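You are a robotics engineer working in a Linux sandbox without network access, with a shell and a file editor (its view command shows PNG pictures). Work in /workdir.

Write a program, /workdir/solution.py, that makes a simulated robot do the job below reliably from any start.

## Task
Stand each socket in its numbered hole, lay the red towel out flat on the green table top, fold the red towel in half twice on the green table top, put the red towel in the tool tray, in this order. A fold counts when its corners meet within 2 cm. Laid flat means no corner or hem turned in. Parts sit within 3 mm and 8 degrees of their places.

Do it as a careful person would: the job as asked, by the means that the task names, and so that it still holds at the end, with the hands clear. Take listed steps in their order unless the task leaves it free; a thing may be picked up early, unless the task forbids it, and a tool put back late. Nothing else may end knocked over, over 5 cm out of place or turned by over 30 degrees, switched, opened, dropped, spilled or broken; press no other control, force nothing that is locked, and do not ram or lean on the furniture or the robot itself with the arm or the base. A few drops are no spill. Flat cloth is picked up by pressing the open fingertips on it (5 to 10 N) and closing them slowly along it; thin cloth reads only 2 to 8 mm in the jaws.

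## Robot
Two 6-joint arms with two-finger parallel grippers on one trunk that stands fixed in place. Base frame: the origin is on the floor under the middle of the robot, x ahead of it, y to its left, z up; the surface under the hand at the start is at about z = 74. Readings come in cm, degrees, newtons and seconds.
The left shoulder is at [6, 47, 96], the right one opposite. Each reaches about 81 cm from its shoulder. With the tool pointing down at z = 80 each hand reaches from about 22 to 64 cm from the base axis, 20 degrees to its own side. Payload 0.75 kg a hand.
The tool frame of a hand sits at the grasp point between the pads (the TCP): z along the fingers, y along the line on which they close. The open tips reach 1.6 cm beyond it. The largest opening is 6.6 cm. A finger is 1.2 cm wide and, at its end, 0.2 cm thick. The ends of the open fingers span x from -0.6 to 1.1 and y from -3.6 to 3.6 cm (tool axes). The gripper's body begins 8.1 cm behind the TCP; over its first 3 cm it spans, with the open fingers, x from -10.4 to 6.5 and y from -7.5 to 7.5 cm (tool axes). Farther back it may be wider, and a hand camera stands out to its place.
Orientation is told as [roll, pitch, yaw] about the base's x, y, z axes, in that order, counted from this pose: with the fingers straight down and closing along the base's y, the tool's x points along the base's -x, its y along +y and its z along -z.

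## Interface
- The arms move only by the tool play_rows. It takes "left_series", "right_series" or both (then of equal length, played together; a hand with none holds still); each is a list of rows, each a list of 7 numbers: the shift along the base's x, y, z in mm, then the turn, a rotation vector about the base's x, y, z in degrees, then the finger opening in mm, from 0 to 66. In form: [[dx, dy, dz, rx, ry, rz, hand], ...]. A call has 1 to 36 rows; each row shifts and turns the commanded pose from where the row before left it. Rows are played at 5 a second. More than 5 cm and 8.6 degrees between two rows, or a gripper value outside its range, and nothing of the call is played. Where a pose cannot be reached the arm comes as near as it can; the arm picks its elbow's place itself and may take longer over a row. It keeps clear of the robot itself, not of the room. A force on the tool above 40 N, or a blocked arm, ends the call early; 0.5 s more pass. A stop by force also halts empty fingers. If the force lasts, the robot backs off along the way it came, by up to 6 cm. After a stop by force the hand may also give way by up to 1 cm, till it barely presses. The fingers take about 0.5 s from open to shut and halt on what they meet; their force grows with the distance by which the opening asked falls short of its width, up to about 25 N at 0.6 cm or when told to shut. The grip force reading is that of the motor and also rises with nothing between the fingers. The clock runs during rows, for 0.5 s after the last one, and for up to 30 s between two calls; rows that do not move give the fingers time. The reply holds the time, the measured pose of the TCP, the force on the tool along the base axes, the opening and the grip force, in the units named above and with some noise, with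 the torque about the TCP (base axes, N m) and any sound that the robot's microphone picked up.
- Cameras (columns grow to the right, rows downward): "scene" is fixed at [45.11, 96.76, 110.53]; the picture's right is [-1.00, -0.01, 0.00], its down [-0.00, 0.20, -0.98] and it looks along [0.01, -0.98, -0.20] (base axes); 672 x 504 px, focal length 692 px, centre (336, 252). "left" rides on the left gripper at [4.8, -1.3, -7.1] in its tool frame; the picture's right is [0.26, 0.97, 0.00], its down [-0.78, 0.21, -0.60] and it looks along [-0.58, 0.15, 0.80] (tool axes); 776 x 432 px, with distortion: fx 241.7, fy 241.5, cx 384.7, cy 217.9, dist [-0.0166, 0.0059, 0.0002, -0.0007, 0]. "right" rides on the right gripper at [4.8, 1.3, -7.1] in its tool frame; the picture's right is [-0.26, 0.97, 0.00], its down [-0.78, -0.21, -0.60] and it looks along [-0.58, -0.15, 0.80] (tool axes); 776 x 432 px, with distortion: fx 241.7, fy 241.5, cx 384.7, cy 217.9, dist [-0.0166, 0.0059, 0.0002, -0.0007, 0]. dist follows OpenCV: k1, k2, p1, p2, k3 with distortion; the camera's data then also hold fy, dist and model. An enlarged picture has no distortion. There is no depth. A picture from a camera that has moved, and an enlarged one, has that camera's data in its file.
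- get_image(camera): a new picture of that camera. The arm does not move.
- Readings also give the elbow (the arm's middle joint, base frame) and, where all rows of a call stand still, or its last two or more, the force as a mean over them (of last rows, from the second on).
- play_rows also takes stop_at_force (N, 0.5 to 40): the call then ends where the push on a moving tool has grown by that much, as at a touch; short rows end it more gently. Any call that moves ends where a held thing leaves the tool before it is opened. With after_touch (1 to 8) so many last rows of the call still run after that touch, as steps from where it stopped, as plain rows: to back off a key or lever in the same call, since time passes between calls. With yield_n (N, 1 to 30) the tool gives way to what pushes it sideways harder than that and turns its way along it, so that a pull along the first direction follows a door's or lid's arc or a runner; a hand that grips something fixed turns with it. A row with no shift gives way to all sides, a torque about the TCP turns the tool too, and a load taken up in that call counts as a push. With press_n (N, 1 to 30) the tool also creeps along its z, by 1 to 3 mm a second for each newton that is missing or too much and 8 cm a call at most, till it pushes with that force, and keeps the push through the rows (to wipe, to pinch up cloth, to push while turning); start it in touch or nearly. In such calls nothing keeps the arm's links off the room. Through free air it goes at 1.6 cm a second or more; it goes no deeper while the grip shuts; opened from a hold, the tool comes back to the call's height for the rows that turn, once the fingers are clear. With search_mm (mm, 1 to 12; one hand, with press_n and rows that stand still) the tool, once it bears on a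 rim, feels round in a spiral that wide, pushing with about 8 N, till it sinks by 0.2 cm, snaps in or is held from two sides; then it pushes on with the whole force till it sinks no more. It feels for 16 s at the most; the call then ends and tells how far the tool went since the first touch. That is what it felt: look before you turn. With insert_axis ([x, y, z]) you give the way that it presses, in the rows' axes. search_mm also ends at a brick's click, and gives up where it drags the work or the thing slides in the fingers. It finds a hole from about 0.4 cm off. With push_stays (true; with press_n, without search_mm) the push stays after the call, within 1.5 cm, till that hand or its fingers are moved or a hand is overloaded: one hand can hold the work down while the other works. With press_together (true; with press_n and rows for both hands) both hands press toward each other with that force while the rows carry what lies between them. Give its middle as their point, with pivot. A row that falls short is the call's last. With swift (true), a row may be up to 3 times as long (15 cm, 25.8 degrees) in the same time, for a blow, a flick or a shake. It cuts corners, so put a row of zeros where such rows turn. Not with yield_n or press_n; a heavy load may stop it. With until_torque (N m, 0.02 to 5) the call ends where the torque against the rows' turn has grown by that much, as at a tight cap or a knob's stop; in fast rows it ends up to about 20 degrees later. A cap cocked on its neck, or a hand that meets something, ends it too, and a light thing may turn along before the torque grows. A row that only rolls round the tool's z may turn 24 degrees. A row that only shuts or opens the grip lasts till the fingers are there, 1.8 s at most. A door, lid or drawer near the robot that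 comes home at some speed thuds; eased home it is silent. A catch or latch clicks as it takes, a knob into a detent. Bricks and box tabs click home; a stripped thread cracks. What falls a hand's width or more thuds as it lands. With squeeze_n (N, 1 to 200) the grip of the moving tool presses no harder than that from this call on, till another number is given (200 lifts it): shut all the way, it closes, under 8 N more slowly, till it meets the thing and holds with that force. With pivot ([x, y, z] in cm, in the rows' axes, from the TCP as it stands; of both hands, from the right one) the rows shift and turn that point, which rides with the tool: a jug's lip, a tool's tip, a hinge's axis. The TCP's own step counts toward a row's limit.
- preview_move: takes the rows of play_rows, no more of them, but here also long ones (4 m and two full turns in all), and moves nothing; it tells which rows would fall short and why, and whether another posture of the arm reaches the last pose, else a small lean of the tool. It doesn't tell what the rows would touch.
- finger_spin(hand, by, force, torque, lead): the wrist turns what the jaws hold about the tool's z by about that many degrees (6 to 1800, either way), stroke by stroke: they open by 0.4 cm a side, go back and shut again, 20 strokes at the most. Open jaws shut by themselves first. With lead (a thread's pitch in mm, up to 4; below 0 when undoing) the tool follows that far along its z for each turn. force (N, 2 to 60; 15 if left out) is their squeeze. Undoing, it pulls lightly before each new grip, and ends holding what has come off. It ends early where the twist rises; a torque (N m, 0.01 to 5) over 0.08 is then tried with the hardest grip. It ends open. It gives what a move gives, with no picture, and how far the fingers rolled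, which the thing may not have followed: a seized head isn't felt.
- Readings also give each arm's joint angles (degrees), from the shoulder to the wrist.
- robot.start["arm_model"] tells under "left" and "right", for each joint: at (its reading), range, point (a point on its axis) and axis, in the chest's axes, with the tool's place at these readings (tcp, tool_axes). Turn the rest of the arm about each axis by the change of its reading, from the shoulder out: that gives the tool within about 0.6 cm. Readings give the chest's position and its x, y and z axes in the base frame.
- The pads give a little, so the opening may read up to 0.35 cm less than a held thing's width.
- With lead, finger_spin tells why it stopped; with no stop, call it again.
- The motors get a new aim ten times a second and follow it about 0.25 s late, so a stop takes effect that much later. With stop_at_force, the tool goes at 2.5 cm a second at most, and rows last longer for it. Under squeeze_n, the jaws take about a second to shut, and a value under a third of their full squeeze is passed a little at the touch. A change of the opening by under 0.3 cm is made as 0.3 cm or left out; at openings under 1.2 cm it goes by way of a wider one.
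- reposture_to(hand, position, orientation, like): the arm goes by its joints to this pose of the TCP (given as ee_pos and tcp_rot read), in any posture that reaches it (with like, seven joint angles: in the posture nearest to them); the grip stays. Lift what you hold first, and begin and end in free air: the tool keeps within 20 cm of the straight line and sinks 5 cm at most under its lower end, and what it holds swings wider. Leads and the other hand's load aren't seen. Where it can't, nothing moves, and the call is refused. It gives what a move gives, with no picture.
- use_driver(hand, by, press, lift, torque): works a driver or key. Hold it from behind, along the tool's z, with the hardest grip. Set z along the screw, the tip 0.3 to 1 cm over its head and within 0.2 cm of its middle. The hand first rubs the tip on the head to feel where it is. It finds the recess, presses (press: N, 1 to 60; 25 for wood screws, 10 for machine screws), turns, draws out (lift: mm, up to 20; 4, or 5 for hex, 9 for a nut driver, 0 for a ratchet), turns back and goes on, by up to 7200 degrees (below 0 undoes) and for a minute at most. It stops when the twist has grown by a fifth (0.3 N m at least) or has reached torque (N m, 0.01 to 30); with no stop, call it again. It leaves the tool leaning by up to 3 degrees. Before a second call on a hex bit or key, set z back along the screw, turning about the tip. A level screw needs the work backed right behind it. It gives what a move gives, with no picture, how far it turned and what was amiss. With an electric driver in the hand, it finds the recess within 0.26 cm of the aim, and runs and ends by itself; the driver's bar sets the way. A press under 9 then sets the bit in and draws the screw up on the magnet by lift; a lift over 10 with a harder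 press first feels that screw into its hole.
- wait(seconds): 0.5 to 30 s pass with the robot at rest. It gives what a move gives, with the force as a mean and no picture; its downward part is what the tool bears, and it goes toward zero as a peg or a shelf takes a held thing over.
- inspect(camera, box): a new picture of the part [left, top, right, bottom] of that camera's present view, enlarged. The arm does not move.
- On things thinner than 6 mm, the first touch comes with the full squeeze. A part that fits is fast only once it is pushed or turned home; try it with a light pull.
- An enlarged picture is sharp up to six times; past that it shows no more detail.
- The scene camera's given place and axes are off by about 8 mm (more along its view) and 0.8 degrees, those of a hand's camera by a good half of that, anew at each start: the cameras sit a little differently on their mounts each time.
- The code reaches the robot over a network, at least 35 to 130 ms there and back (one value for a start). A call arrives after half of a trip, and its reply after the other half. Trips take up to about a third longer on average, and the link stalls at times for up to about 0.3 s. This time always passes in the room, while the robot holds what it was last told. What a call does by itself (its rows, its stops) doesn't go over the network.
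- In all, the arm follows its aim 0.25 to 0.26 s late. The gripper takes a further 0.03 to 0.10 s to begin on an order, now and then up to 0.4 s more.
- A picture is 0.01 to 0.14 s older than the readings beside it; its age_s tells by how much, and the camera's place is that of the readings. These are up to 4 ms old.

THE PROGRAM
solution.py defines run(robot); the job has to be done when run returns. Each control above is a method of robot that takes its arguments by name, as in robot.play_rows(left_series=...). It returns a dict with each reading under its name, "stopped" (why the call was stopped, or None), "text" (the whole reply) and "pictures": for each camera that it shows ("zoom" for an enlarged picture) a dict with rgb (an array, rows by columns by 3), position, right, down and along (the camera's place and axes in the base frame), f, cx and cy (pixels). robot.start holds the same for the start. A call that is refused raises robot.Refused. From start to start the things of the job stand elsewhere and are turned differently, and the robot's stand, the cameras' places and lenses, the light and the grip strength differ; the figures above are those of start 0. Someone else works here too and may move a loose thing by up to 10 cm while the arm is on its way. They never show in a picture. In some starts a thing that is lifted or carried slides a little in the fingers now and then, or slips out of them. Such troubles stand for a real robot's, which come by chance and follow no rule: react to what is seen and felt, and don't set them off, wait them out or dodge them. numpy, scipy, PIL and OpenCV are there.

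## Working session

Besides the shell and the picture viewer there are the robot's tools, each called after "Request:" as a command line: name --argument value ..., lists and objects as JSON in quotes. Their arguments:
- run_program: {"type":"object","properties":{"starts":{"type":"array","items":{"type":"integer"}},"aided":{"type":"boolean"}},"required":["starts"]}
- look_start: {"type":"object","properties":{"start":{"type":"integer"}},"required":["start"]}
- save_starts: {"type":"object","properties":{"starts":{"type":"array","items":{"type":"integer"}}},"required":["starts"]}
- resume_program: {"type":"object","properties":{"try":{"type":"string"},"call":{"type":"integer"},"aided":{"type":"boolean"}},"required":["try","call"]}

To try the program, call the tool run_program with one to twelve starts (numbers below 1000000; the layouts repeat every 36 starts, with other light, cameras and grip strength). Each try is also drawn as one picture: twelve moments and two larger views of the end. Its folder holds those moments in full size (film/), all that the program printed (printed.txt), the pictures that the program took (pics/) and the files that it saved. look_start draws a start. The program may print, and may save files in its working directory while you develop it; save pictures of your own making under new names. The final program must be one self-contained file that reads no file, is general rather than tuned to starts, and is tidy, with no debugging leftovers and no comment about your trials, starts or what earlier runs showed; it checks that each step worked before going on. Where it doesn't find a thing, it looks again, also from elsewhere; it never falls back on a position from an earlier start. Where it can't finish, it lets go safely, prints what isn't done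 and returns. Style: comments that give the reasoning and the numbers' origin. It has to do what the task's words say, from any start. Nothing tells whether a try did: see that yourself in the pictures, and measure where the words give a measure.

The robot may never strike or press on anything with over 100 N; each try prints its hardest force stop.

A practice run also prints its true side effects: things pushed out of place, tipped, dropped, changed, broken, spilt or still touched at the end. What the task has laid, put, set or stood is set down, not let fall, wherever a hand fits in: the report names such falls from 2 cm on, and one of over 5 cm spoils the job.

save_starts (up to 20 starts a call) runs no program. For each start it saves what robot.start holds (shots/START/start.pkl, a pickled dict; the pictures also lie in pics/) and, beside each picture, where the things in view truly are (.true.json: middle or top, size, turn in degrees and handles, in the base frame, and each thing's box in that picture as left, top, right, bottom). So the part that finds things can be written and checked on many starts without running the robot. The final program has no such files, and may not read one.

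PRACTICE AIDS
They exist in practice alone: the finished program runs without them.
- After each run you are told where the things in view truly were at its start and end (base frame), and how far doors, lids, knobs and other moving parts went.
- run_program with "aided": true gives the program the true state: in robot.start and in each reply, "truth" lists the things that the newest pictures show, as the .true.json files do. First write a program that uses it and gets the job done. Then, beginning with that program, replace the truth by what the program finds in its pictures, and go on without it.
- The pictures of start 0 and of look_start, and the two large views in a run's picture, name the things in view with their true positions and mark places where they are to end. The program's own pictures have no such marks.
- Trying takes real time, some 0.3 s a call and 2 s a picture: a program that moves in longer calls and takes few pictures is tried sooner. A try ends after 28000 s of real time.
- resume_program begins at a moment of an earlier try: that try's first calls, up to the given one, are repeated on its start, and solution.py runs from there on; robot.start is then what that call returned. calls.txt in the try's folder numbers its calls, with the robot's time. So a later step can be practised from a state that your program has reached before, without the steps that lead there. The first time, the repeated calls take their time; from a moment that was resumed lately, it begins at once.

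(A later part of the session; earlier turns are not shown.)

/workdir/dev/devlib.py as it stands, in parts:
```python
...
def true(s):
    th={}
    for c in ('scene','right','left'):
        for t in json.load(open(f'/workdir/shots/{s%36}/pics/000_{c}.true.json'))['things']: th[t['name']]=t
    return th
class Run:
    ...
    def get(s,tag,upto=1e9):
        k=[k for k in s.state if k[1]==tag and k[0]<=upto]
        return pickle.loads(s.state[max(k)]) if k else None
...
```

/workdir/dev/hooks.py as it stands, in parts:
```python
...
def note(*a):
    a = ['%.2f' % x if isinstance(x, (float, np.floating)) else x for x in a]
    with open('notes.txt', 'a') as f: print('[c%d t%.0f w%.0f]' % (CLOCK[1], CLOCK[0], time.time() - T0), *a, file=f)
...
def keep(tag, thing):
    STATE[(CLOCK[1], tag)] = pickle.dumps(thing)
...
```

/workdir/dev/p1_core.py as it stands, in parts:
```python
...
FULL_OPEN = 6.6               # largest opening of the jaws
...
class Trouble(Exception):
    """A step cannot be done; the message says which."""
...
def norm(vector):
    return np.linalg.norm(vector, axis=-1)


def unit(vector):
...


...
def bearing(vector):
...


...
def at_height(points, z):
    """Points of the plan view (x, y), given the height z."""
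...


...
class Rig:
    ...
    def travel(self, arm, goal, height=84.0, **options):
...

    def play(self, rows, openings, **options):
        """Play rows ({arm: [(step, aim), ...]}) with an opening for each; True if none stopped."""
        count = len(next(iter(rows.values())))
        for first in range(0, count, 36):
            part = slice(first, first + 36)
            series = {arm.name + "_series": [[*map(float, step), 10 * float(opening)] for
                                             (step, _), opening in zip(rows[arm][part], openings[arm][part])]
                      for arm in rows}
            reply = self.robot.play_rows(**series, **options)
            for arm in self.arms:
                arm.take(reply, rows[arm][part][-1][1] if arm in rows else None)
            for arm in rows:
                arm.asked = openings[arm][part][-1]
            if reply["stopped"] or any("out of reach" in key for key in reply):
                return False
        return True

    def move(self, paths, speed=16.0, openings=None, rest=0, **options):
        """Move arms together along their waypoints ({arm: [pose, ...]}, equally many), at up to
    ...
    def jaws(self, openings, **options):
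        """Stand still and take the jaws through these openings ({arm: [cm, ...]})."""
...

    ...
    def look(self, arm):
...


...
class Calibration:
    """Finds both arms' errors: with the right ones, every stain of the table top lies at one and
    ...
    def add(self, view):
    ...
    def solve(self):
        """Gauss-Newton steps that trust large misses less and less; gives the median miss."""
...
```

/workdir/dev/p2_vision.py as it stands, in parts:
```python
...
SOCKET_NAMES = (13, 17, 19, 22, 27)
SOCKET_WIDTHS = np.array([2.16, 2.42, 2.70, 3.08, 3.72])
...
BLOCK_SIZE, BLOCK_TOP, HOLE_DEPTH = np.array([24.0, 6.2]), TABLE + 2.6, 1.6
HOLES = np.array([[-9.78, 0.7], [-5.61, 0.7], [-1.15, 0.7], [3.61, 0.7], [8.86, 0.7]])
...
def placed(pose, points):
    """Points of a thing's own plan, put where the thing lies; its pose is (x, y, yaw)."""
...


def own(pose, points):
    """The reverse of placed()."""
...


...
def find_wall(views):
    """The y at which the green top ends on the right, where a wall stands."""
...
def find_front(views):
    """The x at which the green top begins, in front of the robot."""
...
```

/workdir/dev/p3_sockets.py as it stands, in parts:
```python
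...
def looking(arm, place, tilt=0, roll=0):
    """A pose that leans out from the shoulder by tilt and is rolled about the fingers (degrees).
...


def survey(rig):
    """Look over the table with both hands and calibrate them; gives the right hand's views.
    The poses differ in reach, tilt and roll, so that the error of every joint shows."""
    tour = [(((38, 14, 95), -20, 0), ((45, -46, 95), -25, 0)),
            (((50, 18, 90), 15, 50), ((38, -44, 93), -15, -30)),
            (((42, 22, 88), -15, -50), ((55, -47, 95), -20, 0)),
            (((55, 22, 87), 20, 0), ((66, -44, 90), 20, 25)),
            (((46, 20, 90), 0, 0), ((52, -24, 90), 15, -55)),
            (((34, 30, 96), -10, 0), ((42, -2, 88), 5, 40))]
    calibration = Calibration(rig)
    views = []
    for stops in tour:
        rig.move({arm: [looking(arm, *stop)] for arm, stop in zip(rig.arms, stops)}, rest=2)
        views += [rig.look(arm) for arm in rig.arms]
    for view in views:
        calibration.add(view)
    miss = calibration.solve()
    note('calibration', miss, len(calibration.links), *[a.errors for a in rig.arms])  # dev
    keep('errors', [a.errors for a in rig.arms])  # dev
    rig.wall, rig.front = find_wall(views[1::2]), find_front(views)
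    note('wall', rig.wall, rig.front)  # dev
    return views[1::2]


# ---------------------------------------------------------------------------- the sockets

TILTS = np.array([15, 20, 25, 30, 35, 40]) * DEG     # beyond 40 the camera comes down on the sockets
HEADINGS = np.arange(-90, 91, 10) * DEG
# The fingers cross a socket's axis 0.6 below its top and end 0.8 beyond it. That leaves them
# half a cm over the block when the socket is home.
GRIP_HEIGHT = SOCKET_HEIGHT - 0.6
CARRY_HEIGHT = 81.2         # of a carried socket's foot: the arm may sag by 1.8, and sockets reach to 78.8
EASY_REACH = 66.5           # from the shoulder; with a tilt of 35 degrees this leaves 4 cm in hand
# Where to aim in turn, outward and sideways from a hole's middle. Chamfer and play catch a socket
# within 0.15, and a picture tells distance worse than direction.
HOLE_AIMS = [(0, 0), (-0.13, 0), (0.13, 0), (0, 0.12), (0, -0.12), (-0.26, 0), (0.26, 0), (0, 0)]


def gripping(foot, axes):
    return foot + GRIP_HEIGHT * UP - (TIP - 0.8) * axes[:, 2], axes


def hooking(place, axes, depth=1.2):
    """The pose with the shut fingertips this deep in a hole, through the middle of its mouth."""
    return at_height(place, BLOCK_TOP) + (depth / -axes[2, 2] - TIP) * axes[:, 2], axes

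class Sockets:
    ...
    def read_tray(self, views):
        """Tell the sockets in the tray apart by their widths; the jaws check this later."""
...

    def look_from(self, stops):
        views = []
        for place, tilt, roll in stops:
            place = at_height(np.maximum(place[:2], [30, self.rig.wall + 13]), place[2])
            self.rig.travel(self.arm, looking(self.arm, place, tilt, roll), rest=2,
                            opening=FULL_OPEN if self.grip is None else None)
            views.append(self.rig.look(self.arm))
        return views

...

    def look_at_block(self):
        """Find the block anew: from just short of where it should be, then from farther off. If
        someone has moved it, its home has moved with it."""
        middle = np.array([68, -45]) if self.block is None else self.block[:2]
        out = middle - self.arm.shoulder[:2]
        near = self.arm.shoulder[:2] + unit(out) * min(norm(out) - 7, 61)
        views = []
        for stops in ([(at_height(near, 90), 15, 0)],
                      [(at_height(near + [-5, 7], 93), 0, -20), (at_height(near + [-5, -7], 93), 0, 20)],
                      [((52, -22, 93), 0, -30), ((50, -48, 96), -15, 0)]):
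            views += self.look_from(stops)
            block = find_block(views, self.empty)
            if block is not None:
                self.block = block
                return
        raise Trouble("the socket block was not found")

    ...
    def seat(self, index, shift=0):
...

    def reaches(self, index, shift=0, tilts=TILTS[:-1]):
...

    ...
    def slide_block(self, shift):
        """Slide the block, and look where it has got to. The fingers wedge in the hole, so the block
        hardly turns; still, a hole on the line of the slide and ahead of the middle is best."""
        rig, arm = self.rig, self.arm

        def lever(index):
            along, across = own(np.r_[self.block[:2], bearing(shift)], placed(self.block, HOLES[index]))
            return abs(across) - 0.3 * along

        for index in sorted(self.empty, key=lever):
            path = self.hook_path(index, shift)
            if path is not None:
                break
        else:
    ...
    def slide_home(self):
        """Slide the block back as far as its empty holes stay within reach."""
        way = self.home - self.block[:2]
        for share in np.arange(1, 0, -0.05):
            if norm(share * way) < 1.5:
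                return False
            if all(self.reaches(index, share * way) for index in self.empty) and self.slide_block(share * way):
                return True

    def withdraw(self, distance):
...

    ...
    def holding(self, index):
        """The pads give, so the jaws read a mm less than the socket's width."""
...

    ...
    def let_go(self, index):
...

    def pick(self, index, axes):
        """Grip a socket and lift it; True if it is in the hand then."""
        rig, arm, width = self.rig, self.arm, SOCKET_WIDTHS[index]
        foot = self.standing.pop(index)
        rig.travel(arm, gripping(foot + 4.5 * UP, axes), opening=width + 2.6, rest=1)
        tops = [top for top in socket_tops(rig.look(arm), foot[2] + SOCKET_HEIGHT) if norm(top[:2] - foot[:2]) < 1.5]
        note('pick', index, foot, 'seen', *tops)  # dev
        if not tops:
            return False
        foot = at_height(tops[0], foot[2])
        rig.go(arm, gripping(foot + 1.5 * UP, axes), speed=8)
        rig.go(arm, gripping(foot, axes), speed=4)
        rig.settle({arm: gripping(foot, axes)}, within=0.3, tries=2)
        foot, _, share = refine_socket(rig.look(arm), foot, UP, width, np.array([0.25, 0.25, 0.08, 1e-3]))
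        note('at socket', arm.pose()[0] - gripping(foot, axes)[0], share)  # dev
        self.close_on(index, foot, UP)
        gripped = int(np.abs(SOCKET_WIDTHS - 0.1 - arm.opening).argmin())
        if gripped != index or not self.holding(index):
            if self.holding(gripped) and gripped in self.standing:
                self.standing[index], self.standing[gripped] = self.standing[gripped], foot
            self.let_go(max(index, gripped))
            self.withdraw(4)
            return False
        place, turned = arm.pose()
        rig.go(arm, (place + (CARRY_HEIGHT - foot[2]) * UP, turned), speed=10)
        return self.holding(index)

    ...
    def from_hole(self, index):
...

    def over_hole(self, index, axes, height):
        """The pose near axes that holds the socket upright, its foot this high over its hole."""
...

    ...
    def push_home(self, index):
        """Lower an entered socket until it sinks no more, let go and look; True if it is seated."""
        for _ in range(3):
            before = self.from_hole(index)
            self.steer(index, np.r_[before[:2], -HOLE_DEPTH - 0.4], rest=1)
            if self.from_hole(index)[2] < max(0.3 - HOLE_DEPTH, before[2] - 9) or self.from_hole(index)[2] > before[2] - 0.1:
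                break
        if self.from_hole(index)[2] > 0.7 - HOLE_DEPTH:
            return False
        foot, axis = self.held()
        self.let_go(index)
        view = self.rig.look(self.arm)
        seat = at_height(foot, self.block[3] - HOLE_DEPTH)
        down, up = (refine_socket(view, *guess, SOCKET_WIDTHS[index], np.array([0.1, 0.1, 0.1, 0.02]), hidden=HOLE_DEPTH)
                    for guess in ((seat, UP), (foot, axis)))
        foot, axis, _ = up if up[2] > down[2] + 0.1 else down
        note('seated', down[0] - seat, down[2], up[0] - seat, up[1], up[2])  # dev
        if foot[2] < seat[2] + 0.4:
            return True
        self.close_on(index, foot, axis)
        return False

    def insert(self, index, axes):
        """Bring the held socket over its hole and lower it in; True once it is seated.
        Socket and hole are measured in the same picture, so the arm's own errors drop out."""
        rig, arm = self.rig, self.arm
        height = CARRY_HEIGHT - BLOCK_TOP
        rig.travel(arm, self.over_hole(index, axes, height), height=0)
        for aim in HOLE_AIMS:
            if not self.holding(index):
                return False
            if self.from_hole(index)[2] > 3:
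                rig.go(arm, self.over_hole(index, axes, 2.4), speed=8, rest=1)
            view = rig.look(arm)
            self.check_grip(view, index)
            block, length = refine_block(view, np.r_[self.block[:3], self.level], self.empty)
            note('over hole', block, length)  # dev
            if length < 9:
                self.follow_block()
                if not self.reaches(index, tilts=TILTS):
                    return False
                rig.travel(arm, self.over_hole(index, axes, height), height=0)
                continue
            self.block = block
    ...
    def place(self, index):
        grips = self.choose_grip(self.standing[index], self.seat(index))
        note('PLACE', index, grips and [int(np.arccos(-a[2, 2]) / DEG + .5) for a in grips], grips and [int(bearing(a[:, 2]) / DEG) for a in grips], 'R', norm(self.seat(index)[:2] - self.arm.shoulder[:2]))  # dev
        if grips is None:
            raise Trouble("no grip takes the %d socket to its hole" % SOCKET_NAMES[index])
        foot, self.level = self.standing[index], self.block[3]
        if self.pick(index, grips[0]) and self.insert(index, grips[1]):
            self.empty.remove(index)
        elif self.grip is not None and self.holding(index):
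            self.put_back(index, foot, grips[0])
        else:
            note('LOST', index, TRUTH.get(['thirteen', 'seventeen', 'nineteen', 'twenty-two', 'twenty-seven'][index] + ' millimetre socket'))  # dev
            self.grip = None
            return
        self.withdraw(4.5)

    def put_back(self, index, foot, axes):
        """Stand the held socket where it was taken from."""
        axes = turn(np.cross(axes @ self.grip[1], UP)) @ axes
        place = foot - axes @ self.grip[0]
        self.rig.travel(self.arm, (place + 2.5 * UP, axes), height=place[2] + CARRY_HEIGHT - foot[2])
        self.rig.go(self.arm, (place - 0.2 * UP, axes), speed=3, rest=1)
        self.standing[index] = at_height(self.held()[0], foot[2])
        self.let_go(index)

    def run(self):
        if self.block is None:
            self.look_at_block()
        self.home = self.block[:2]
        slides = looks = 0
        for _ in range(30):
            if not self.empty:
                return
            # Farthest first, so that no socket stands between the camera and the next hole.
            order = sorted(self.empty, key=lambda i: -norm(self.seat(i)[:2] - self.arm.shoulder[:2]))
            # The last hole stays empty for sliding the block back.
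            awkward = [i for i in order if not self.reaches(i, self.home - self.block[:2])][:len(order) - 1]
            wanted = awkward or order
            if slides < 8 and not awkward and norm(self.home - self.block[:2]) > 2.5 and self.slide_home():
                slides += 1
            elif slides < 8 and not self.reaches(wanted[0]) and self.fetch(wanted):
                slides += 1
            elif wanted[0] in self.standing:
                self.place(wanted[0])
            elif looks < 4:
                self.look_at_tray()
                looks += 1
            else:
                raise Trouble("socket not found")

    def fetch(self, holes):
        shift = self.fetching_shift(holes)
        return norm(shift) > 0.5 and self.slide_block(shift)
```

```bash
cd /workdir/dev; python3 t_seq.py '020_*' | cut -c1-900
```

```text
020_start36 a371| c32:DRAGN a531| c45:23 out s28 a758| c72:N0 in s23 a633| c97:30 in s40 a1126| c129:12 MISS a1119/f0| FLAT@238 FOLD1 True SLIP a578/f1| MEET fold1 a [0.4 0.1] [-0.2 -1.6] b [ 1.7 -38. ] [ 1.1 -39.7] max 39.72 FOLD2 11.00 True HALVES [23. 18.7] [ 17.99 16.5 -17.53 -17.62] a570/f1| MEET fold2 a [0.4 0.1] [-0.3 -1.7] b [ 1.6 -37.7] [ 0.9 -39.5] max 39.51 FOLD2 8.00 True HALVES [23. 19.] [ 18.01 16.12 -17.7 -17.71] a572/f1| MEET fold2 a [0.4 0.1] [-0.2 -1.9] b [ 1.3 -37.5] [ 0.7 -39.5] max 39.51 FOLD2 8.00 True HALVES [23. 18.6] [ 18.44 16.35 -17.15 -17.16] a573/f1| MEET fold2 a [0.4 0. ] [-0.3 -2.3] b [ 1.2 -37. ] [ 0.5 -39.3] max 39.31 FOLD2 8.00 True HALVES [23. 18.8] [ 18.36 16.07 -17.43 -17.44] a571/f1| MEET fold2 a [0.4 0. ] [-0.3 -2.3] b [ 1.3 -37.4] [ 0.6 -39.7] max 39.71 FOLD2 11.00 True SLIP HALVES [17.4 19.2] [ 17.94 15.45 -17.77 -17.86] a575/f1| MEET fold2 a [0.4
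020_start37 a319| c32:DRAGN a376| c52:DRAGN a417| c65:23 out s31 a940| c95:30 in s41 a1111| c123:12 out s41 a1153/f0| FLAT@243 FOLD1 True a575/f1| MEET fold1 a [-0.1 0. ] [-0.5 -0.5] b [ 0. -39.] [ -0.4 -39.5] max 39.50 FOLD2 8.00 True HALVES [23. 17.] [ 18.47 17.76 -16.84 -16.84] a561/f1| MEET fold2 a [-0.1 0.1] [-0.5 -0.7] b [ 0.1 -38.1] [ -0.3 -38.9] max 38.90 FOLD2 8.00 True HALVES [16.8 17. ] [ 17.12 15.81 -16.09 -16.69] a283| MEET fold2 a [ 4.5 -3. ] [ 2.5 -1.7] b [ 2.4 -2.7] [ 0.4 -1.4] max 6.59 REOPEN 2.00 c221:DRAGN a314| c241:DRAGN a319| TRAIL left a326| a320| c291:DRAGN a338|
020_start39 a370| c31:DRAGN a468| c44:23 out SLIP s38 TRAIL left a401| c76:13 MISS a469| c96:N3 in s38 a800| c125:N2 out s30 a886| c153:23 in s30 STOP a446| c180:23 in s30 STOP a405| c207:32 in s29 STOP a329| c234:32 in s23 a697| c259:32 in s30 STOP key a525|
020_start40 a306| MISS a394| a369| c56:DRAGN a716| c69:N3 in s44 a637| c100:23 out s31 a981| c128:12 in s43 a1064| c157:N0 out s40 a1127| c184:21 in s41 a1138| c212:21 in s41 a1135| c240:21 in s40 a1156| c268:21 in s41 a1131|
020_start42 a306| c32:DRAGN a588| c45:23 out s32 a781| c74:30 in s38 a1115| c103:12 out s40 a1158/f0| FLAT@216 FOLD1 True a587/f1| MEET fold1 a [-0.5 -0.1] [-0.7 -0.6] b [ -0.5 -39.1] [ -0.7 -39.6] max 39.72 FOLD2 8.00 True HALVES [16.9 17.1] [ 17.14 16.63 -16.87 -16.97] a286| MEET fold2 a [3.5 0. ] [ 0.7 -0.9] b [2.8 1.2] [0. 0.3] max 3.51 REOPEN 3.50 c174:NN out s23 a334| c207:DRAGN a440| c227:DRAGN a441| c240:0N out s33 a451| c269:0N out s44 a402|
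020_start43 a308| c31:DRAGN a313| c44:23 out s35 a464| c82:DRAGN a611| c95:23 out s29 a966| c122:3N in s35 a1077| c150:12 out s39 a1144/f0| FLAT@298 FOLD1 True a574| MEET fold1 a [ 1.4 -1.8] [-1.5 -2.2] b [ 2.3 -39.1] [ -0.6 -39.5] max 41.31 REOPEN 2.00 c200:NN out s39 a559| c228:NN out s42 a493| c257:02 in s41 a535|
020_start45 a313| c24:23 out s24 a802| c53:N0 in s27 STOP a348| c80:20 out s53 a504| c117:10 in s27 a450| c146:10 in s28 key a292| c172:20 out s38 a330| c202:10 in s25 a789| c229:N1 in s37 a982| c257:01 in s29 a1108|
020_start46 a325| c31:DRAGN a351| c44:2N MISS a378| c64:NN in s32 a464| c97:12 out s37 a762| c128:23 in s30 STOP a432| c156:N2 in s30 a642| c185:12 out s38 a1085| c216:03 in s40 a1119/f0| FLAT@408 FOLD1 True a576| MEET fold1 a [-0.1 -1.4] [-1.3 -2.3] b [ -0.6 -38. ] [ -1.8 -38.9] max 40.34 REOPEN 2.00 c265:NN out s40 a595|
020_start48 a319| c32:DRAGN a593| c45:23 out s29 a1049| c72:12 in s40 a1115| c101:01 in s33 a1077| c131:12 in s40 a1113| c160:01 in s32 STOP a366| c189:20 in s30 a725| c217:N2 in s32 a850| c246:21 in s40 a1145|
020_start49 a417| c31:DRAGN a674| c52:DRAGN a713| c65:12 out s40 a1141/f0| FLAT@148 FOLD1 True a582/f1| MEET fold1 a [-0.2 -0.2] [-0.3 -0.7] b [ -0.3 -39. ] [ -0.4 -39.5] max 39.70 FOLD2 8.00 True HALVES [23. 17.4] [ 17.18 16.39 -15.91 -16.2 ] a549| MEET fold2 a [-0.2 -0.2] [-0.3 -0.8] b [ -0.9 -37.5] [ -1. -38.1] max 38.32 REOPEN 3.50 c134:02 MISS a557/f1| c154:NN out s43 a614| c183:12 in s41 a709| c220:DRAGN a731| c233:32 in s29 a1085| c267:DRAGN a1126| c280:03 key MISS key a1122|
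020_start51 a321| c34:DRAGN a349| c47:13 out s45 a491| c81:02 in s43 a605| c117:32 out s29 a885| c144:03 in s40 a1123/f0| FLAT@299 FOLD1 True a578/f1| MEET fold1 a [-0.1 0.5] [-1.7 0.9] b [ 0.8 39.2] [-0.8 39.6] max 40.11 FOLD2 8.00 True HALVES [23. 18.] [ 17.97 17.47 -16.73 -17.76] a551| MEET fold2 a [0. 0.5] [-1.8 1.1] b [ 0.6 38.8] [-1.2 39.4] max 39.92 REOPEN 3.50 c214:NN out s40 a575/f1| c241:21 in s41 a665| c268:10 out s32 a1143|
020_start53 a321| MISS a381| a381| c55:DRAGN a420| c68:23 out s30 a1026| c97:10 in s30 key a432| c125:23 out s40 a473| c158:12 in s31 a573| c187:12 in s30 STOP a485| c215:1N in s31 a827| c243:23 out s28 a1114| c270:12 in s40 a1140/f0|
```

```bash
cd /workdir/dev; python3 - <<'E'
from devlib import *
for s in range(36):
    t=true(s); k=[n for n in t if 'tray' in n][0]; b=[n for n in t if 'block' in n or 'rack' in n or 'holder' in n]
    print(s,{a:v for a,v in t[k].items() if a not in('name','box')}, [ (t[x].get('centre') or t[x].get('middle'), t[x].get('yaw') or t[x].get('turn')) for x in b][:1])
E
grep -h KEY ../runs/020_start*/notes.txt | cut -c1-250 | head -5; cat t_f1.py
```

```text
0 {'top': [47.4, -46.9, 74.4], 'size': [27.9, 21.9], 'yaw': -2.0} [([77.5, -44.6, 75.3], 77.0)]
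1 {'top': [38.9, -46.7, 74.4], 'size': [27.9, 21.9], 'yaw': -86.0} [([65.6, -42.7, 75.3], -29.0)]
2 {'top': [41.8, -48.2, 74.4], 'size': [27.9, 21.9], 'yaw': -90.0} [([64.3, -48.0, 75.3], -59.0)]
3 {'top': [39.5, -47.0, 74.4], 'size': [27.9, 21.9], 'yaw': -91.0} [([72.7, -42.4, 75.3], 158.0)]
4 {'top': [39.6, -46.3, 74.4], 'size': [27.9, 21.9], 'yaw': -89.0} [([73.0, -40.4, 75.3], -86.0)]
5 {'top': [40.5, -47.3, 74.4], 'size': [27.9, 21.9], 'yaw': -95.0} [([71.2, -38.2, 75.3], 97.0)]
6 {'top': [38.2, -48.3, 74.4], 'size': [27.9, 21.9], 'yaw': -89.0} [([74.9, -44.3, 75.3], -121.0)]
7 {'top': [39.2, -47.3, 74.4], 'size': [27.9, 21.9], 'yaw': -88.0} [([70.8, -50.0, 75.3], -9.0)]
8 {'top': [39.8, -48.1, 74.4], 'size': [27.9, 21.9], 'yaw': -90.0} [([69.4, -48.0, 75.3], -57.0)]
9 {'top': [41.6, -48.5, 74.4], 'size': [27.9, 21.9], 'yaw': -89.0} [([66.2, -45.8, 75.3], 101.0)]
10 {'top': [39.7, -47.9, 74.4], 'size': [27.9, 21.9], 'yaw': -86.0} [([60.7, -48.3, 75.3], 83.0)]
11 {'top': [38.8, -46.2, 74.4], 'size': [27.9, 21.9], 'yaw': -89.0} [([76.1, -42.7, 75.3], 139.0)]
12 {'top': [43.9, -47.2, 74.4], 'size': [27.9, 21.9], 'yaw': -94.0} [([71.5, -37.3, 75.3], -97.0)]
13 {'top': [39.0, -46.8, 74.4], 'size': [27.9, 21.9], 'yaw': -88.0} [([76.6, -41.0, 75.3], 9.0)]
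14 {'top': [39.4, -46.4, 74.4], 'size': [27.9, 21.9], 'yaw': -88.0} [([74.7, -42.3, 75.3], 28.0)]
15 {'top': [41.4, -46.7, 74.4], 'size': [27.9, 21.9], 'yaw': -92.0} [([72.1, -38.0, 75.3], 86.0)]
16 {'top': [38.2, -48.1, 74.4], 'size': [27.9, 21.9], 'yaw': -91.0} [([75.0, -50.1, 75.3], -178.0)]
17 {'top': [40.5, -48.3, 74.4], 'size': [27.9, 21.9], 'yaw': -90.0} [([77.7, -43.9, 75.3], 27.0)]
18 {'top': [40.1, -48.4, 74.4], 'size': [27.9, 21.9], 'yaw': -92.0} [([74.8, -36.4, 75.3], 146.0)]
19 {'top': [39.6, -48.4, 74.4], 'size': [27.9, 21.9], 'yaw': -89.0} [([71.5, -43.7, 75.3], 35.0)]
20 {'top': [41.8, -49.0, 74.4], 'size': [27.9, 21.9], 'yaw': 93.0} [([68.0, -49.9, 75.3], -53.0)]
21 {'top': [43.3, -47.0, 74.4], 'size': [27.9, 21.9], 'yaw': -88.0} [([74.5, -46.3, 75.3], -56.0)]
22 {'top': [39.5, -46.4, 74.4], 'size': [27.9, 21.9], 'yaw': -90.0} [([69.5, -37.4, 75.3], -101.0)]
23 {'top': [39.0, -47.1, 74.4], 'size': [27.9, 21.9], 'yaw': -89.0} [([58.4, -51.8, 75.3], -81.0)]
24 {'top': [40.0, -46.0, 74.4], 'size': [27.9, 21.9], 'yaw': -90.0} [([74.1, -52.1, 75.3], 149.0)]
25 {'top': [38.6, -48.3, 74.4], 'size': [27.9, 21.9], 'yaw': -92.0} [([70.9, -40.8, 75.3], -120.0)]
26 {'top': [40.0, -47.9, 74.4], 'size': [27.9, 21.9], 'yaw': -89.0} [([70.8, -45.9, 75.3], 99.0)]
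27 {'top': [38.8, -47.6, 74.4], 'size': [27.9, 21.9], 'yaw': -90.0} [([70.3, -41.6, 75.3], 78.0)]
28 {'top': [44.2, -48.0, 74.4], 'size': [27.9, 21.9], 'yaw': -90.0} [([69.0, -44.9, 75.3], 76.0)]
29 {'top': [40.1, -47.2, 74.4], 'size': [27.9, 21.9], 'yaw': -90.0} [([62.9, -51.2, 75.3], 99.0)]
30 {'top': [40.5, -48.0, 74.4], 'size': [27.9, 21.9], 'yaw': -89.0} [([73.4, -47.4, 75.3], -149.0)]
31 {'top': [45.1, -46.4, 74.4], 'size': [27.9, 21.9], 'yaw': -92.0} [([71.5, -44.5, 75.3], -176.0)]
32 {'top': [40.4, -46.2, 74.4], 'size': [27.9, 21.9], 'yaw': -91.0} [([71.6, -46.9, 75.3], 38.0)]
33 {'top': [42.5, -48.1, 74.4], 'size': [27.9, 21.9], 'yaw': -92.0} [([68.8, -44.8, 75.3], -124.0)]
34 {'top': [38.5, -47.7, 74.4], 'size': [27.9, 21.9], 'yaw': -89.0} [([69.0, -43.1, 75.3], 69.0)]
35 {'top': [43.3, -46.0, 74.4], 'size': [27.9, 21.9], 'yaw': -180.0} [([70.7, -40.7, 75.3], -79.0)]
[c274 t466 w1849] KEY right hand out of reach, approached as far as the arm can row 10 (row 10: the arm is stretched; short by 0.8 cm and 1.0 degrees)
[c159 t278 w1285] KEY right hand out of reach, approached as far as the arm can row 2 (row 2: the arm is stretched; short by 2.2 cm and 0.0 degrees)
[c285 t457 w1780] KEY right hand out of reach, approached as far as the arm can row 1 (row 1: the arm would meet the robot's body; short by 0.7 cm and 1.0 degrees)
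[c286 t458 w1784] KEY right hand out of reach, approached as far as the arm can row 5 (row 5: the arm would meet the robot's body; short by 0.5 cm and 0.0 degrees)
[c291 t466 w1814] KEY right hand out of reach, approached as far as the arm can row 6 (row 6: the arm would meet the robot's body; short by 1.0 cm and 0.0 degrees)
import sys,glob,pickle,re,numpy as np
np.set_printoptions(precision=2,suppress=True,linewidth=200)
n_=np.linalg.norm
for p in sorted(sum([glob.glob('/workdir/runs/'+a) for a in sys.argv[1:]],[])):
    S=pickle.load(open(p+'/state.pkl','rb'))
    F=[(int(l.split()[0][2:]),l.split('] ')[1][:5]) for l in open(p+'/notes.txt') if re.search(r'\] FOLD[12]',l)]
    for c,kind in F:
        for (k,tag) in sorted(S):
            if c<k<=c+13 and tag.startswith('grip'):
                g=pickle.loads(S[(k,tag)]); b=g['before'][:,:2]; a=g['corners'][:,:2]
                pl=g['place']
                if kind=='FOLD1':
                    i=np.argsort(n_(b-pl,axis=1))[:2]; i=i[np.argsort(b[i,0])]; u=(b[i[1]]-b[i[0]]); L=n_(u); u/=L; mid=b[i].mean(0)
                    tip=pl+g['off'][:2]
                    print(p[14:].ljust(12),kind,g['arm'][0],'L %.1f aim %.2f tip %.2f shut %.2f'%(L,(pl-mid)@u,(tip-mid)@u,(g['shuttip'][:2]-mid)@u),'near %.1f far %.1f'%((a[i[0]]-b[i[0]])@u,-(a[i[1]]-b[i[1]])@u),'jaw',g['shut'],g['lifted'],'z %.2f'%(g['off'][2]),g['press'])
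                else:
                    i=np.argsort(b[:,1]); u=b[i[2:]].mean(0)-b[i[:2]].mean(0); L=n_(u); u/=L; mid=b.mean(0); tip=pl+g['off'][:2]
                    print(p[14:].ljust(12),kind,g['arm'][0],'L %.1f aim %.2f tip %.2f shut %.2f'%(L,(pl-mid)@u,(tip-mid)@u,(g['shuttip'][:2]-mid)@u),'moves',((a-b)@u)[i],'jaw',g['shut'],g['lifted'],'z %.2f'%(g['off'][2]),g['press'])
```

```bash
cd /workdir/dev; python3 t_f1.py '020_*' | cut -c1-170; grep -h -A3 'FOLD2' ../runs/020_start*/notes.txt | grep 'pinch (' | cut -c1-200
```

```text
020_start36  FOLD1 l L 28.6 aim 0.58 tip 0.78 shut 0.81 near 2.3 far 1.5 jaw 1.42 0.25 z 0.20 7.0
020_start36  FOLD1 r L 28.9 aim 0.86 tip 0.82 shut 0.80 near 4.5 far 1.8 jaw 1.14 0.26 z 0.18 7.0
020_start36  FOLD2 r L 38.6 aim -0.05 tip 0.10 shut 0.14 moves [ 1.8   1.8  -1.91 -2.01] jaw 1.03 0.94 z 0.25 11.0
020_start36  FOLD2 r L 38.6 aim 0.03 tip 0.08 shut 0.15 moves [ 1.9   1.9  -2.11 -1.81] jaw 1.04 0.97 z 0.23 8.0
020_start36  FOLD2 r L 38.5 aim 0.12 tip 0.03 shut -0.00 moves [ 1.9   1.8  -2.2  -2.01] jaw 1.08 1.0 z 0.24 8.0
020_start36  FOLD2 r L 38.2 aim 0.19 tip 0.12 shut 0.22 moves [ 1.8  1.8 -1.7 -1.7] jaw 1.06 0.98 z 0.25 8.0
020_start36  FOLD2 r L 38.5 aim 0.11 tip 0.14 shut 0.34 moves [ 2.3  2.2 -1.8 -1.6] jaw 1.26 0.91 z 0.25 11.0
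020_start36  FOLD2 r L 37.7 aim -0.00 tip 0.23 shut 0.31 moves [ 1.79  1.79 -1.71 -1.71] jaw 1.08 1.03 z 0.27 8.0
020_start36  FOLD2 r L 37.4 aim 0.26 tip 0.38 shut 0.37 moves [ 1.9  1.8 -1.7 -1.6] jaw 1.07 1.0 z 0.34 11.0
020_start37  FOLD1 l L 29.2 aim -0.28 tip -0.03 shut 0.06 near 2.2 far 2.0 jaw 0.25 0.25 z 0.08 7.0
020_start37  FOLD1 r L 29.1 aim -0.33 tip -0.20 shut -0.05 near 2.2 far 2.0 jaw 0.25 0.25 z 0.18 7.0
020_start37  FOLD2 r L 39.2 aim -0.05 tip -0.23 shut -0.02 moves [ 2.9  2.9 -1.4 -1.2] jaw 1.02 0.95 z 0.18 8.0
020_start37  FOLD2 r L 38.5 aim 0.04 tip 0.10 shut 0.28 moves [ 3.7  3.1 -2.5 -1.9] jaw 0.3 0.3 z 0.17 8.0
020_start42  FOLD1 l L 29.4 aim -0.68 tip -0.74 shut -0.68 near 1.7 far 2.1 jaw 0.3 0.24 z 0.17 7.0
020_start42  FOLD1 r L 29.6 aim -0.51 tip -0.57 shut -0.44 near 1.9 far 2.2 jaw 0.48 0.24 z 0.13 7.0
020_start42  FOLD2 r L 38.9 aim -0.11 tip 0.28 shut 0.51 moves [ 3.01  2.81 -2.08 -2.18] jaw 0.36 0.36 z 0.28 8.0
020_start43  FOLD1 l L 29.6 aim 0.06 tip 0.21 shut 0.30 near 2.4 far 4.0 jaw 0.32 0.24 z 0.10 7.0
020_start43  FOLD1 r L 28.9 aim 0.39 tip 0.36 shut 0.44 near 3.9 far 2.0 jaw 0.36 0.24 z 0.10 7.0
020_start46  FOLD1 l L 27.5 aim 0.04 tip 0.25 shut 0.46 near 2.7 far 2.9 jaw 0.36 0.25 z 0.15 7.0
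020_start46  FOLD1 r L 28.2 aim 0.33 tip 0.38 shut 0.62 near 1.7 far 1.5 jaw 0.25 0.25 z 0.23 7.0
020_start49  FOLD1 l L 29.0 aim -1.51 tip -1.62 shut -1.47 near 1.7 far 2.0 jaw 0.3 0.24 z 0.19 7.0
020_start49  FOLD1 r L 29.3 aim -1.09 tip -1.07 shut -1.02 near 1.9 far 2.0 jaw 0.24 0.24 z 0.13 7.0
020_start49  FOLD2 r L 39.3 aim 0.08 tip -0.07 shut -0.02 moves [ 3.2  3.3 -3.2 -3.1] jaw 0.48 0.32 z 0.11 8.0
020_start51  FOLD1 l L 29.1 aim -0.53 tip -0.74 shut -0.78 near 2.3 far 1.7 jaw 0.65 0.27 z 0.07 7.0
020_start51  FOLD1 r L 28.3 aim -0.38 tip -0.26 shut -0.11 near 2.1 far 3.9 jaw 0.34 0.27 z 0.15 7.0
020_start51  FOLD2 r L 39.1 aim -0.20 tip -0.07 shut 0.09 moves [ 2.3  2.5 -1.7 -1.7] jaw 1.03 0.99 z 0.24 8.0
[c177 t288 w1246] pinch ('right', 1, 0, 1.03, 0.94, 18.9) 11.00 [(0.94, 18.9)]
[c196 t315 w1349] pinch ('right', 1, 0, 1.04, 0.97, 18.2) 8.00 [(0.97, 18.2)]
[c215 t343 w1419] pinch ('right', 1, 0, 1.08, 1.0, 18.1) 8.00 [(1.0, 18.1)]
[c234 t369 w1476] pinch ('right', 1, 0, 1.06, 0.98, 19.0) 8.00 [(0.98, 19.0)]
[c253 t395 w1536] pinch ('right', 1, 0, 1.26, 0.91, 22.0) 11.00 [(0.91, 22.0)]
[c272 t422 w1607] pinch ('right', 1, 0, 1.08, 1.03, 20.0) 8.00 [(1.03, 20.0)]
[c291 t450 w1692] pinch ('right', 1, 5, 1.07, 1.0, 17.8) 11.00 [(1.0, 17.8)]
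[c180 t294 w1323] pinch ('right', 0, 0, 1.02, 0.95, 19.7) 8.00 [(0.95, 19.7)]
[c199 t319 w1399] pinch ('right', 0, 0, 0.3, 0.3, 22.8) 8.00 [(0.3, 22.8)]
[c160 t270 w1202] pinch ('right', 0, 0, 0.36, 0.36, 31.6) 8.00 [(0.36, 31.6)]
[c122 t202 w898] pinch ('right', 0, 0, 0.48, 0.32, 22.8) 8.00 [(0.32, 22.8)]
[c202 t353 w1472] pinch ('right', -2, 0, 1.03, 0.99, 17.7) 8.00 [(0.99, 17.7)]
```

```bash
cd /workdir/runs; ls -d 0{08,09,10}_*; grep -hE 'slide|slid to|PLACE|END' 009_start0/notes.txt | cut -c1-170 | head -60
```

```text
008_start0
008_start13
008_start17
008_start23
008_start4
008_start6
009_start0
009_start12
009_start16
009_start17
009_start29
009_start3
009_start31
009_start4
010_start5
[c18 t23 w64] slide 2 [-8.  0.] from [ 78.07 -44.86   1.34  76.39  -0.     0.  ] tilts [40, 25, 15]
[c20 t33 w74] slide look [ 78.09 -44.79   1.34  76.4   -0.     0.  ] 66.76
[c27 t44 w91] slid to [ 70.37 -45.06   1.27  76.44  -0.    -0.  ]
[c27 t44 w91] PLACE 4 [25, 25] [50, 10] R 67.18
[c48 t69 w141] PLACE 3 [20, 20] [-10, 0] R 65.02
[c85 t110 w226] slide 2 [7.88 0.14] from [ 70.18 -44.99   1.29  76.44  -0.    -0.  ] tilts [15, 25, 40]
[c87 t111 w230] slide look [ 70.15 -44.98   1.28  76.45  -0.    -0.  ] 41.24
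[c94 t122 w250] slid to [ 77.46 -44.43   1.76  76.4    0.    -0.  ]
[c94 t122 w250] slide 2 [-7.  0.] from [ 77.46 -44.43   1.76  76.4    0.    -0.  ] tilts [40, 25, 15]
[c96 t124 w255] slide look [ 77.51 -44.34   1.77  76.42   0.     0.  ] 42.32
[c103 t134 w276] slid to [ 70.93 -45.04   1.31  76.46  -0.    -0.  ]
[c103 t134 w276] slide 2 [7.13 0.18] from [ 70.93 -45.04   1.31  76.46  -0.    -0.  ] tilts [15, 25, 40]
[c105 t137 w280] slide look [ 70.95 -44.99   1.31  76.44  -0.    -0.  ] 40.36
[c112 t147 w299] slid to [ 77.35 -44.62   1.72  76.31  -0.    -0.  ]
[c112 t147 w299] slide 2 [-6.  0.] from [ 77.35 -44.62   1.72  76.31  -0.    -0.  ] tilts [40, 25, 20]
[c114 t150 w304] slide look [ 77.37 -44.57   1.72  76.43   0.     0.  ] 43.28
[c121 t160 w324] slid to [ 71.9  -44.93   1.35  76.46  -0.    -0.  ]
[c121 t160 w324] slide 2 [6.17 0.07] from [ 71.9  -44.93   1.35  76.46  -0.    -0.  ] tilts [20, 30, 40]
[c123 t162 w328] slide look [ 71.92 -44.89   1.35  76.44  -0.    -0.  ] 37.63
[c130 t172 w347] slid to [ 77.56 -44.61   1.7   76.4    0.    -0.  ]
[c130 t172 w347] slide 2 [-6.  0.] from [ 77.56 -44.61   1.7   76.4    0.    -0.  ] tilts [40, 30, 20]
[c132 t175 w351] slide look [ 77.61 -44.56   1.7   76.41   0.     0.  ] 41.34
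[c139 t185 w371] slid to [ 72.29 -45.01   1.33  76.46  -0.    -0.  ]
[c139 t185 w371] slide 2 [5.78 0.16] from [ 72.29 -45.01   1.33  76.46  -0.    -0.  ] tilts [20, 30, 40]
[c141 t187 w375] slide look [ 72.28 -44.98   1.33  76.44  -0.    -0.  ] 37.19
[c148 t197 w392] slid to [ 77.5  -44.65   1.68  76.41   0.    -0.  ]
[c148 t197 w392] PLACE 0 [40, 40] [40, -10] R 72.21
[c191 t244 w501] PLACE 1 [40, 40] [-59, 0] R 71.29
[c209 t268 w549] PLACE 2 [35, 35] [-40, 0] R 70.60
[c260 t325 w669] END astray [ 0.96 -0.15]
```

```bash
cd /workdir/dev; cp p3_sockets.py old_p3_v1.py; python3 - <<'E'
import re
def sub(s,a,b,n=1):
    assert s.count(a)>=1,a
    if n==1: assert s.count(a)==1,(s.count(a),a)
    return s.replace(a,b)
# ---------------- core
s=open('p1_core.py').read()
s=sub(s,'''            if reply["stopped"] or any("out of reach" in key for key in reply):''','''            if reply["stopped"]:''')
open('p1_core.py','w').write(s)

# ---------------- sockets
s=open('p3_sockets.py').read()
s=sub(s,'''    calibration = Calibration(rig)
    views = []
    for stops in tour:
        rig.move({arm: [looking(arm, *stop)] for arm, stop in zip(rig.arms, stops)}, rest=2)
        views += [rig.look(arm) for arm in rig.arms]
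    for view in views:
        calibration.add(view)
    miss = calibration.solve()
    note('calibration', miss, len(calibration.links), *[a.errors for a in rig.arms])  # dev
    keep('errors', [a.errors for a in rig.arms])  # dev
    rig.wall, rig.front = find_wall(views[1::2]), find_front(views)
    note('wall', rig.wall, rig.front)  # dev
    return views[1::2]
''','''    calibration = Calibration(rig)
    for shift in ((0, 0, 0), (-2, 3, 3)):
        views = []
        for stops in tour:
            rig.move({arm: [looking(arm, np.add(place, shift), *turns)] for arm, (place, *turns) in zip(rig.arms, stops)}, rest=2)
            views += [rig.look(arm) for arm in rig.arms]
        for view in views:
            calibration.add(view)
        # A sound fit leaves half a pixel, and links every view to a few others.
        miss = calibration.solve()
        note('calibration', miss, len(calibration.links), *[a.errors for a in rig.arms])  # dev
        keep('errors', [a.errors for a in rig.arms])  # dev
        if miss < 1.5 and len(calibration.links) >= 12:
            rig.wall, rig.front = find_wall(views[1::2]), find_front(views)
            note('wall', rig.wall, rig.front)  # dev
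            return views[1::2]
    raise Trouble("the pictures of the table do not fit together")


def look_from(rig, stops):
    """The right hand's views from these places, each with a tilt and a roll; the jaws stay as they are."""
    views = []
    for place, tilt, roll in stops:
        place = at_height(np.maximum(place[:2], [30, rig.wall + 13]), place[2])
        rig.travel(rig.right, looking(rig.right, place, tilt, roll), rest=2)
        views.append(rig.look(rig.right))
    return views


def tray_views(rig, tray):
    """Three views of where the tray was last seen, or else of the table's right end."""
    middle = np.array([42, rig.wall + 17]) if tray is None else tray[:2]
    rig.jaws({rig.right: [FULL_OPEN]})
    return look_from(rig, [(at_height(middle + shift, 93), tilt, roll)
                           for shift, tilt, roll in (((6, 2), -25, 0), ((-2, 4), -15, -25), ((9, -3), -20, 20))])
''')
a=s.index('    def look_from(self, stops):'); b=s.index('    def look_at_block(self):')
s=s[:a]+s[b:]
s=sub(s,'''        views = []
        for stops in ([(at_height(near, 90)''','''        views = []
        if self.grip is None:
            self.rig.jaws({self.arm: [FULL_OPEN]})
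        for stops in ([(at_height(near, 90)''')
s=sub(s,'views += self.look_from(stops)','views += look_from(self.rig, stops)')
s=sub(s,'''        def lever(index):
            along, across = own(np.r_[self.block[:2], bearing(shift)], placed(self.block, HOLES[index]))
''','''        # The widest socket weighs about as much as the block.
        weights = np.array([(width / SOCKET_WIDTHS[-1]) ** 2 * (i not in self.empty) for i, width in enumerate(SOCKET_WIDTHS)])
        centre = placed(self.block, weights @ HOLES / (1 + weights.sum()))

        def lever(index):
            along, across = own(np.r_[centre, bearing(shift)], placed(self.block, HOLES[index]))
''')
s=sub(s,'''The fingers wedge in the hole, so the block
        hardly turns; still, a hole on the line of the slide and ahead of the middle is best."""
        rig, arm = self.rig, self.arm

''','''It turns least if the hole lies on the line
        of the slide, and ahead of the centre of its weight."""
        rig, arm = self.rig, self.arm
''')
s=sub(s,'''        """Slide the block back as far as its empty holes stay within reach."""
        way = self.home - self.block[:2]
        for share in np.arange(1, 0, -0.05):
            if norm(share * way) < 1.5:
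                return False
            if all(self.reaches(index, share * way) for index in self.empty) and self.slide_block(share * way):
                return True
''','''        """Slide the block back to within 1.5 cm, or as far as its empty holes stay within reach."""
        way = self.home - self.block[:2]
        for shift in np.arange(norm(way) - 1.5, 1, -0.4)[:, None] * unit(way):
            if all(self.reaches(index, shift) for index in self.empty) and self.slide_block(shift):
                return True
        return False
''')
s=sub(s,'''            if self.from_hole(index)[2] < max(0.3 - HOLE_DEPTH, before[2] - 9) or self.from_hole(index)[2] > before[2] - 0.1:
''','''            if not 0.3 - HOLE_DEPTH < self.from_hole(index)[2] < before[2] - 0.1:
''')
s=sub(s,'''        height = CARRY_HEIGHT - BLOCK_TOP
        rig.travel(arm, self.over_hole(index, axes, height), height=0)
        for aim''','''        height, level = CARRY_HEIGHT - BLOCK_TOP, self.block[3]
        rig.travel(arm, self.over_hole(index, axes, height), height=0)
        for aim''')
s=sub(s,'self.block[:3], self.level]','self.block[:3], level]')
a=s.index('        foot, self.level = self.standing[index]'); b=s.index('    def put_back(')
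s=s[:a]+'''        foot = self.standing[index]
        try:
            if self.pick(index, grips[0]) and self.insert(index, grips[1]):
                self.empty.remove(index)
        finally:
            if index in self.empty: note('NOT PLACED', index, self.arm.opening, TRUTH.get(['thirteen', 'seventeen', 'nineteen', 'twenty-two', 'twenty-seven'][index] + ' millimetre socket'))  # dev
            if self.grip is not None and self.holding(index):
                self.put_back(index, foot, grips[0])
            self.grip = None
            self.withdraw(4.5)

'''+s[b:]
s=sub(s,'''            self.let_go(max(index, gripped))
            self.withdraw(4)
''','''            self.let_go(max(index, gripped))
''')
a=s.index('        slides = looks = 0'); b=s.index('    def fetch(self, holes):')
s=s[:a]+'''        slides, looks, fetched = 0, 0, False
        for _ in range(30):
            if not self.empty:
                return
            # Farthest first, so that no socket stands between the camera and the next hole.
            order = sorted(self.empty, key=lambda i: -norm(self.seat(i)[:2] - self.arm.shoulder[:2]))
            # The last hole stays empty for sliding the block back.
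            awkward = [i for i in order if not self.reaches(i, self.home - self.block[:2])][:len(order) - 1]
            wanted = awkward or order
            # Once the block has been slid, the steepest tilt is better than sliding it to and fro.
            tilts = TILTS if slides else TILTS[:-1]
            if slides < 8 and not awkward and not fetched and norm(self.home - self.block[:2]) > 3 and self.slide_home():
                slides += 1
            elif slides < 8 and not self.reaches(wanted[0], tilts=tilts) and self.fetch(wanted):
                slides, fetched = slides + 1, True
            elif wanted[0] in self.standing:
                self.place(wanted[0])
                fetched = False
            elif looks < 4:
                self.read_tray(tray_views(self.rig, self.tray))
                looks += 1
            else:
                raise Trouble("the %d socket was not found" % SOCKET_NAMES[wanted[0]])
        raise Trouble("the %d socket does not go in" % SOCKET_NAMES[self.empty[0]])

'''+s[b:]
open('p3_sockets.py','w').write(s)
E
diff old_p3_v1.py p3_sockets.py | wc -l
```

```text
159
```

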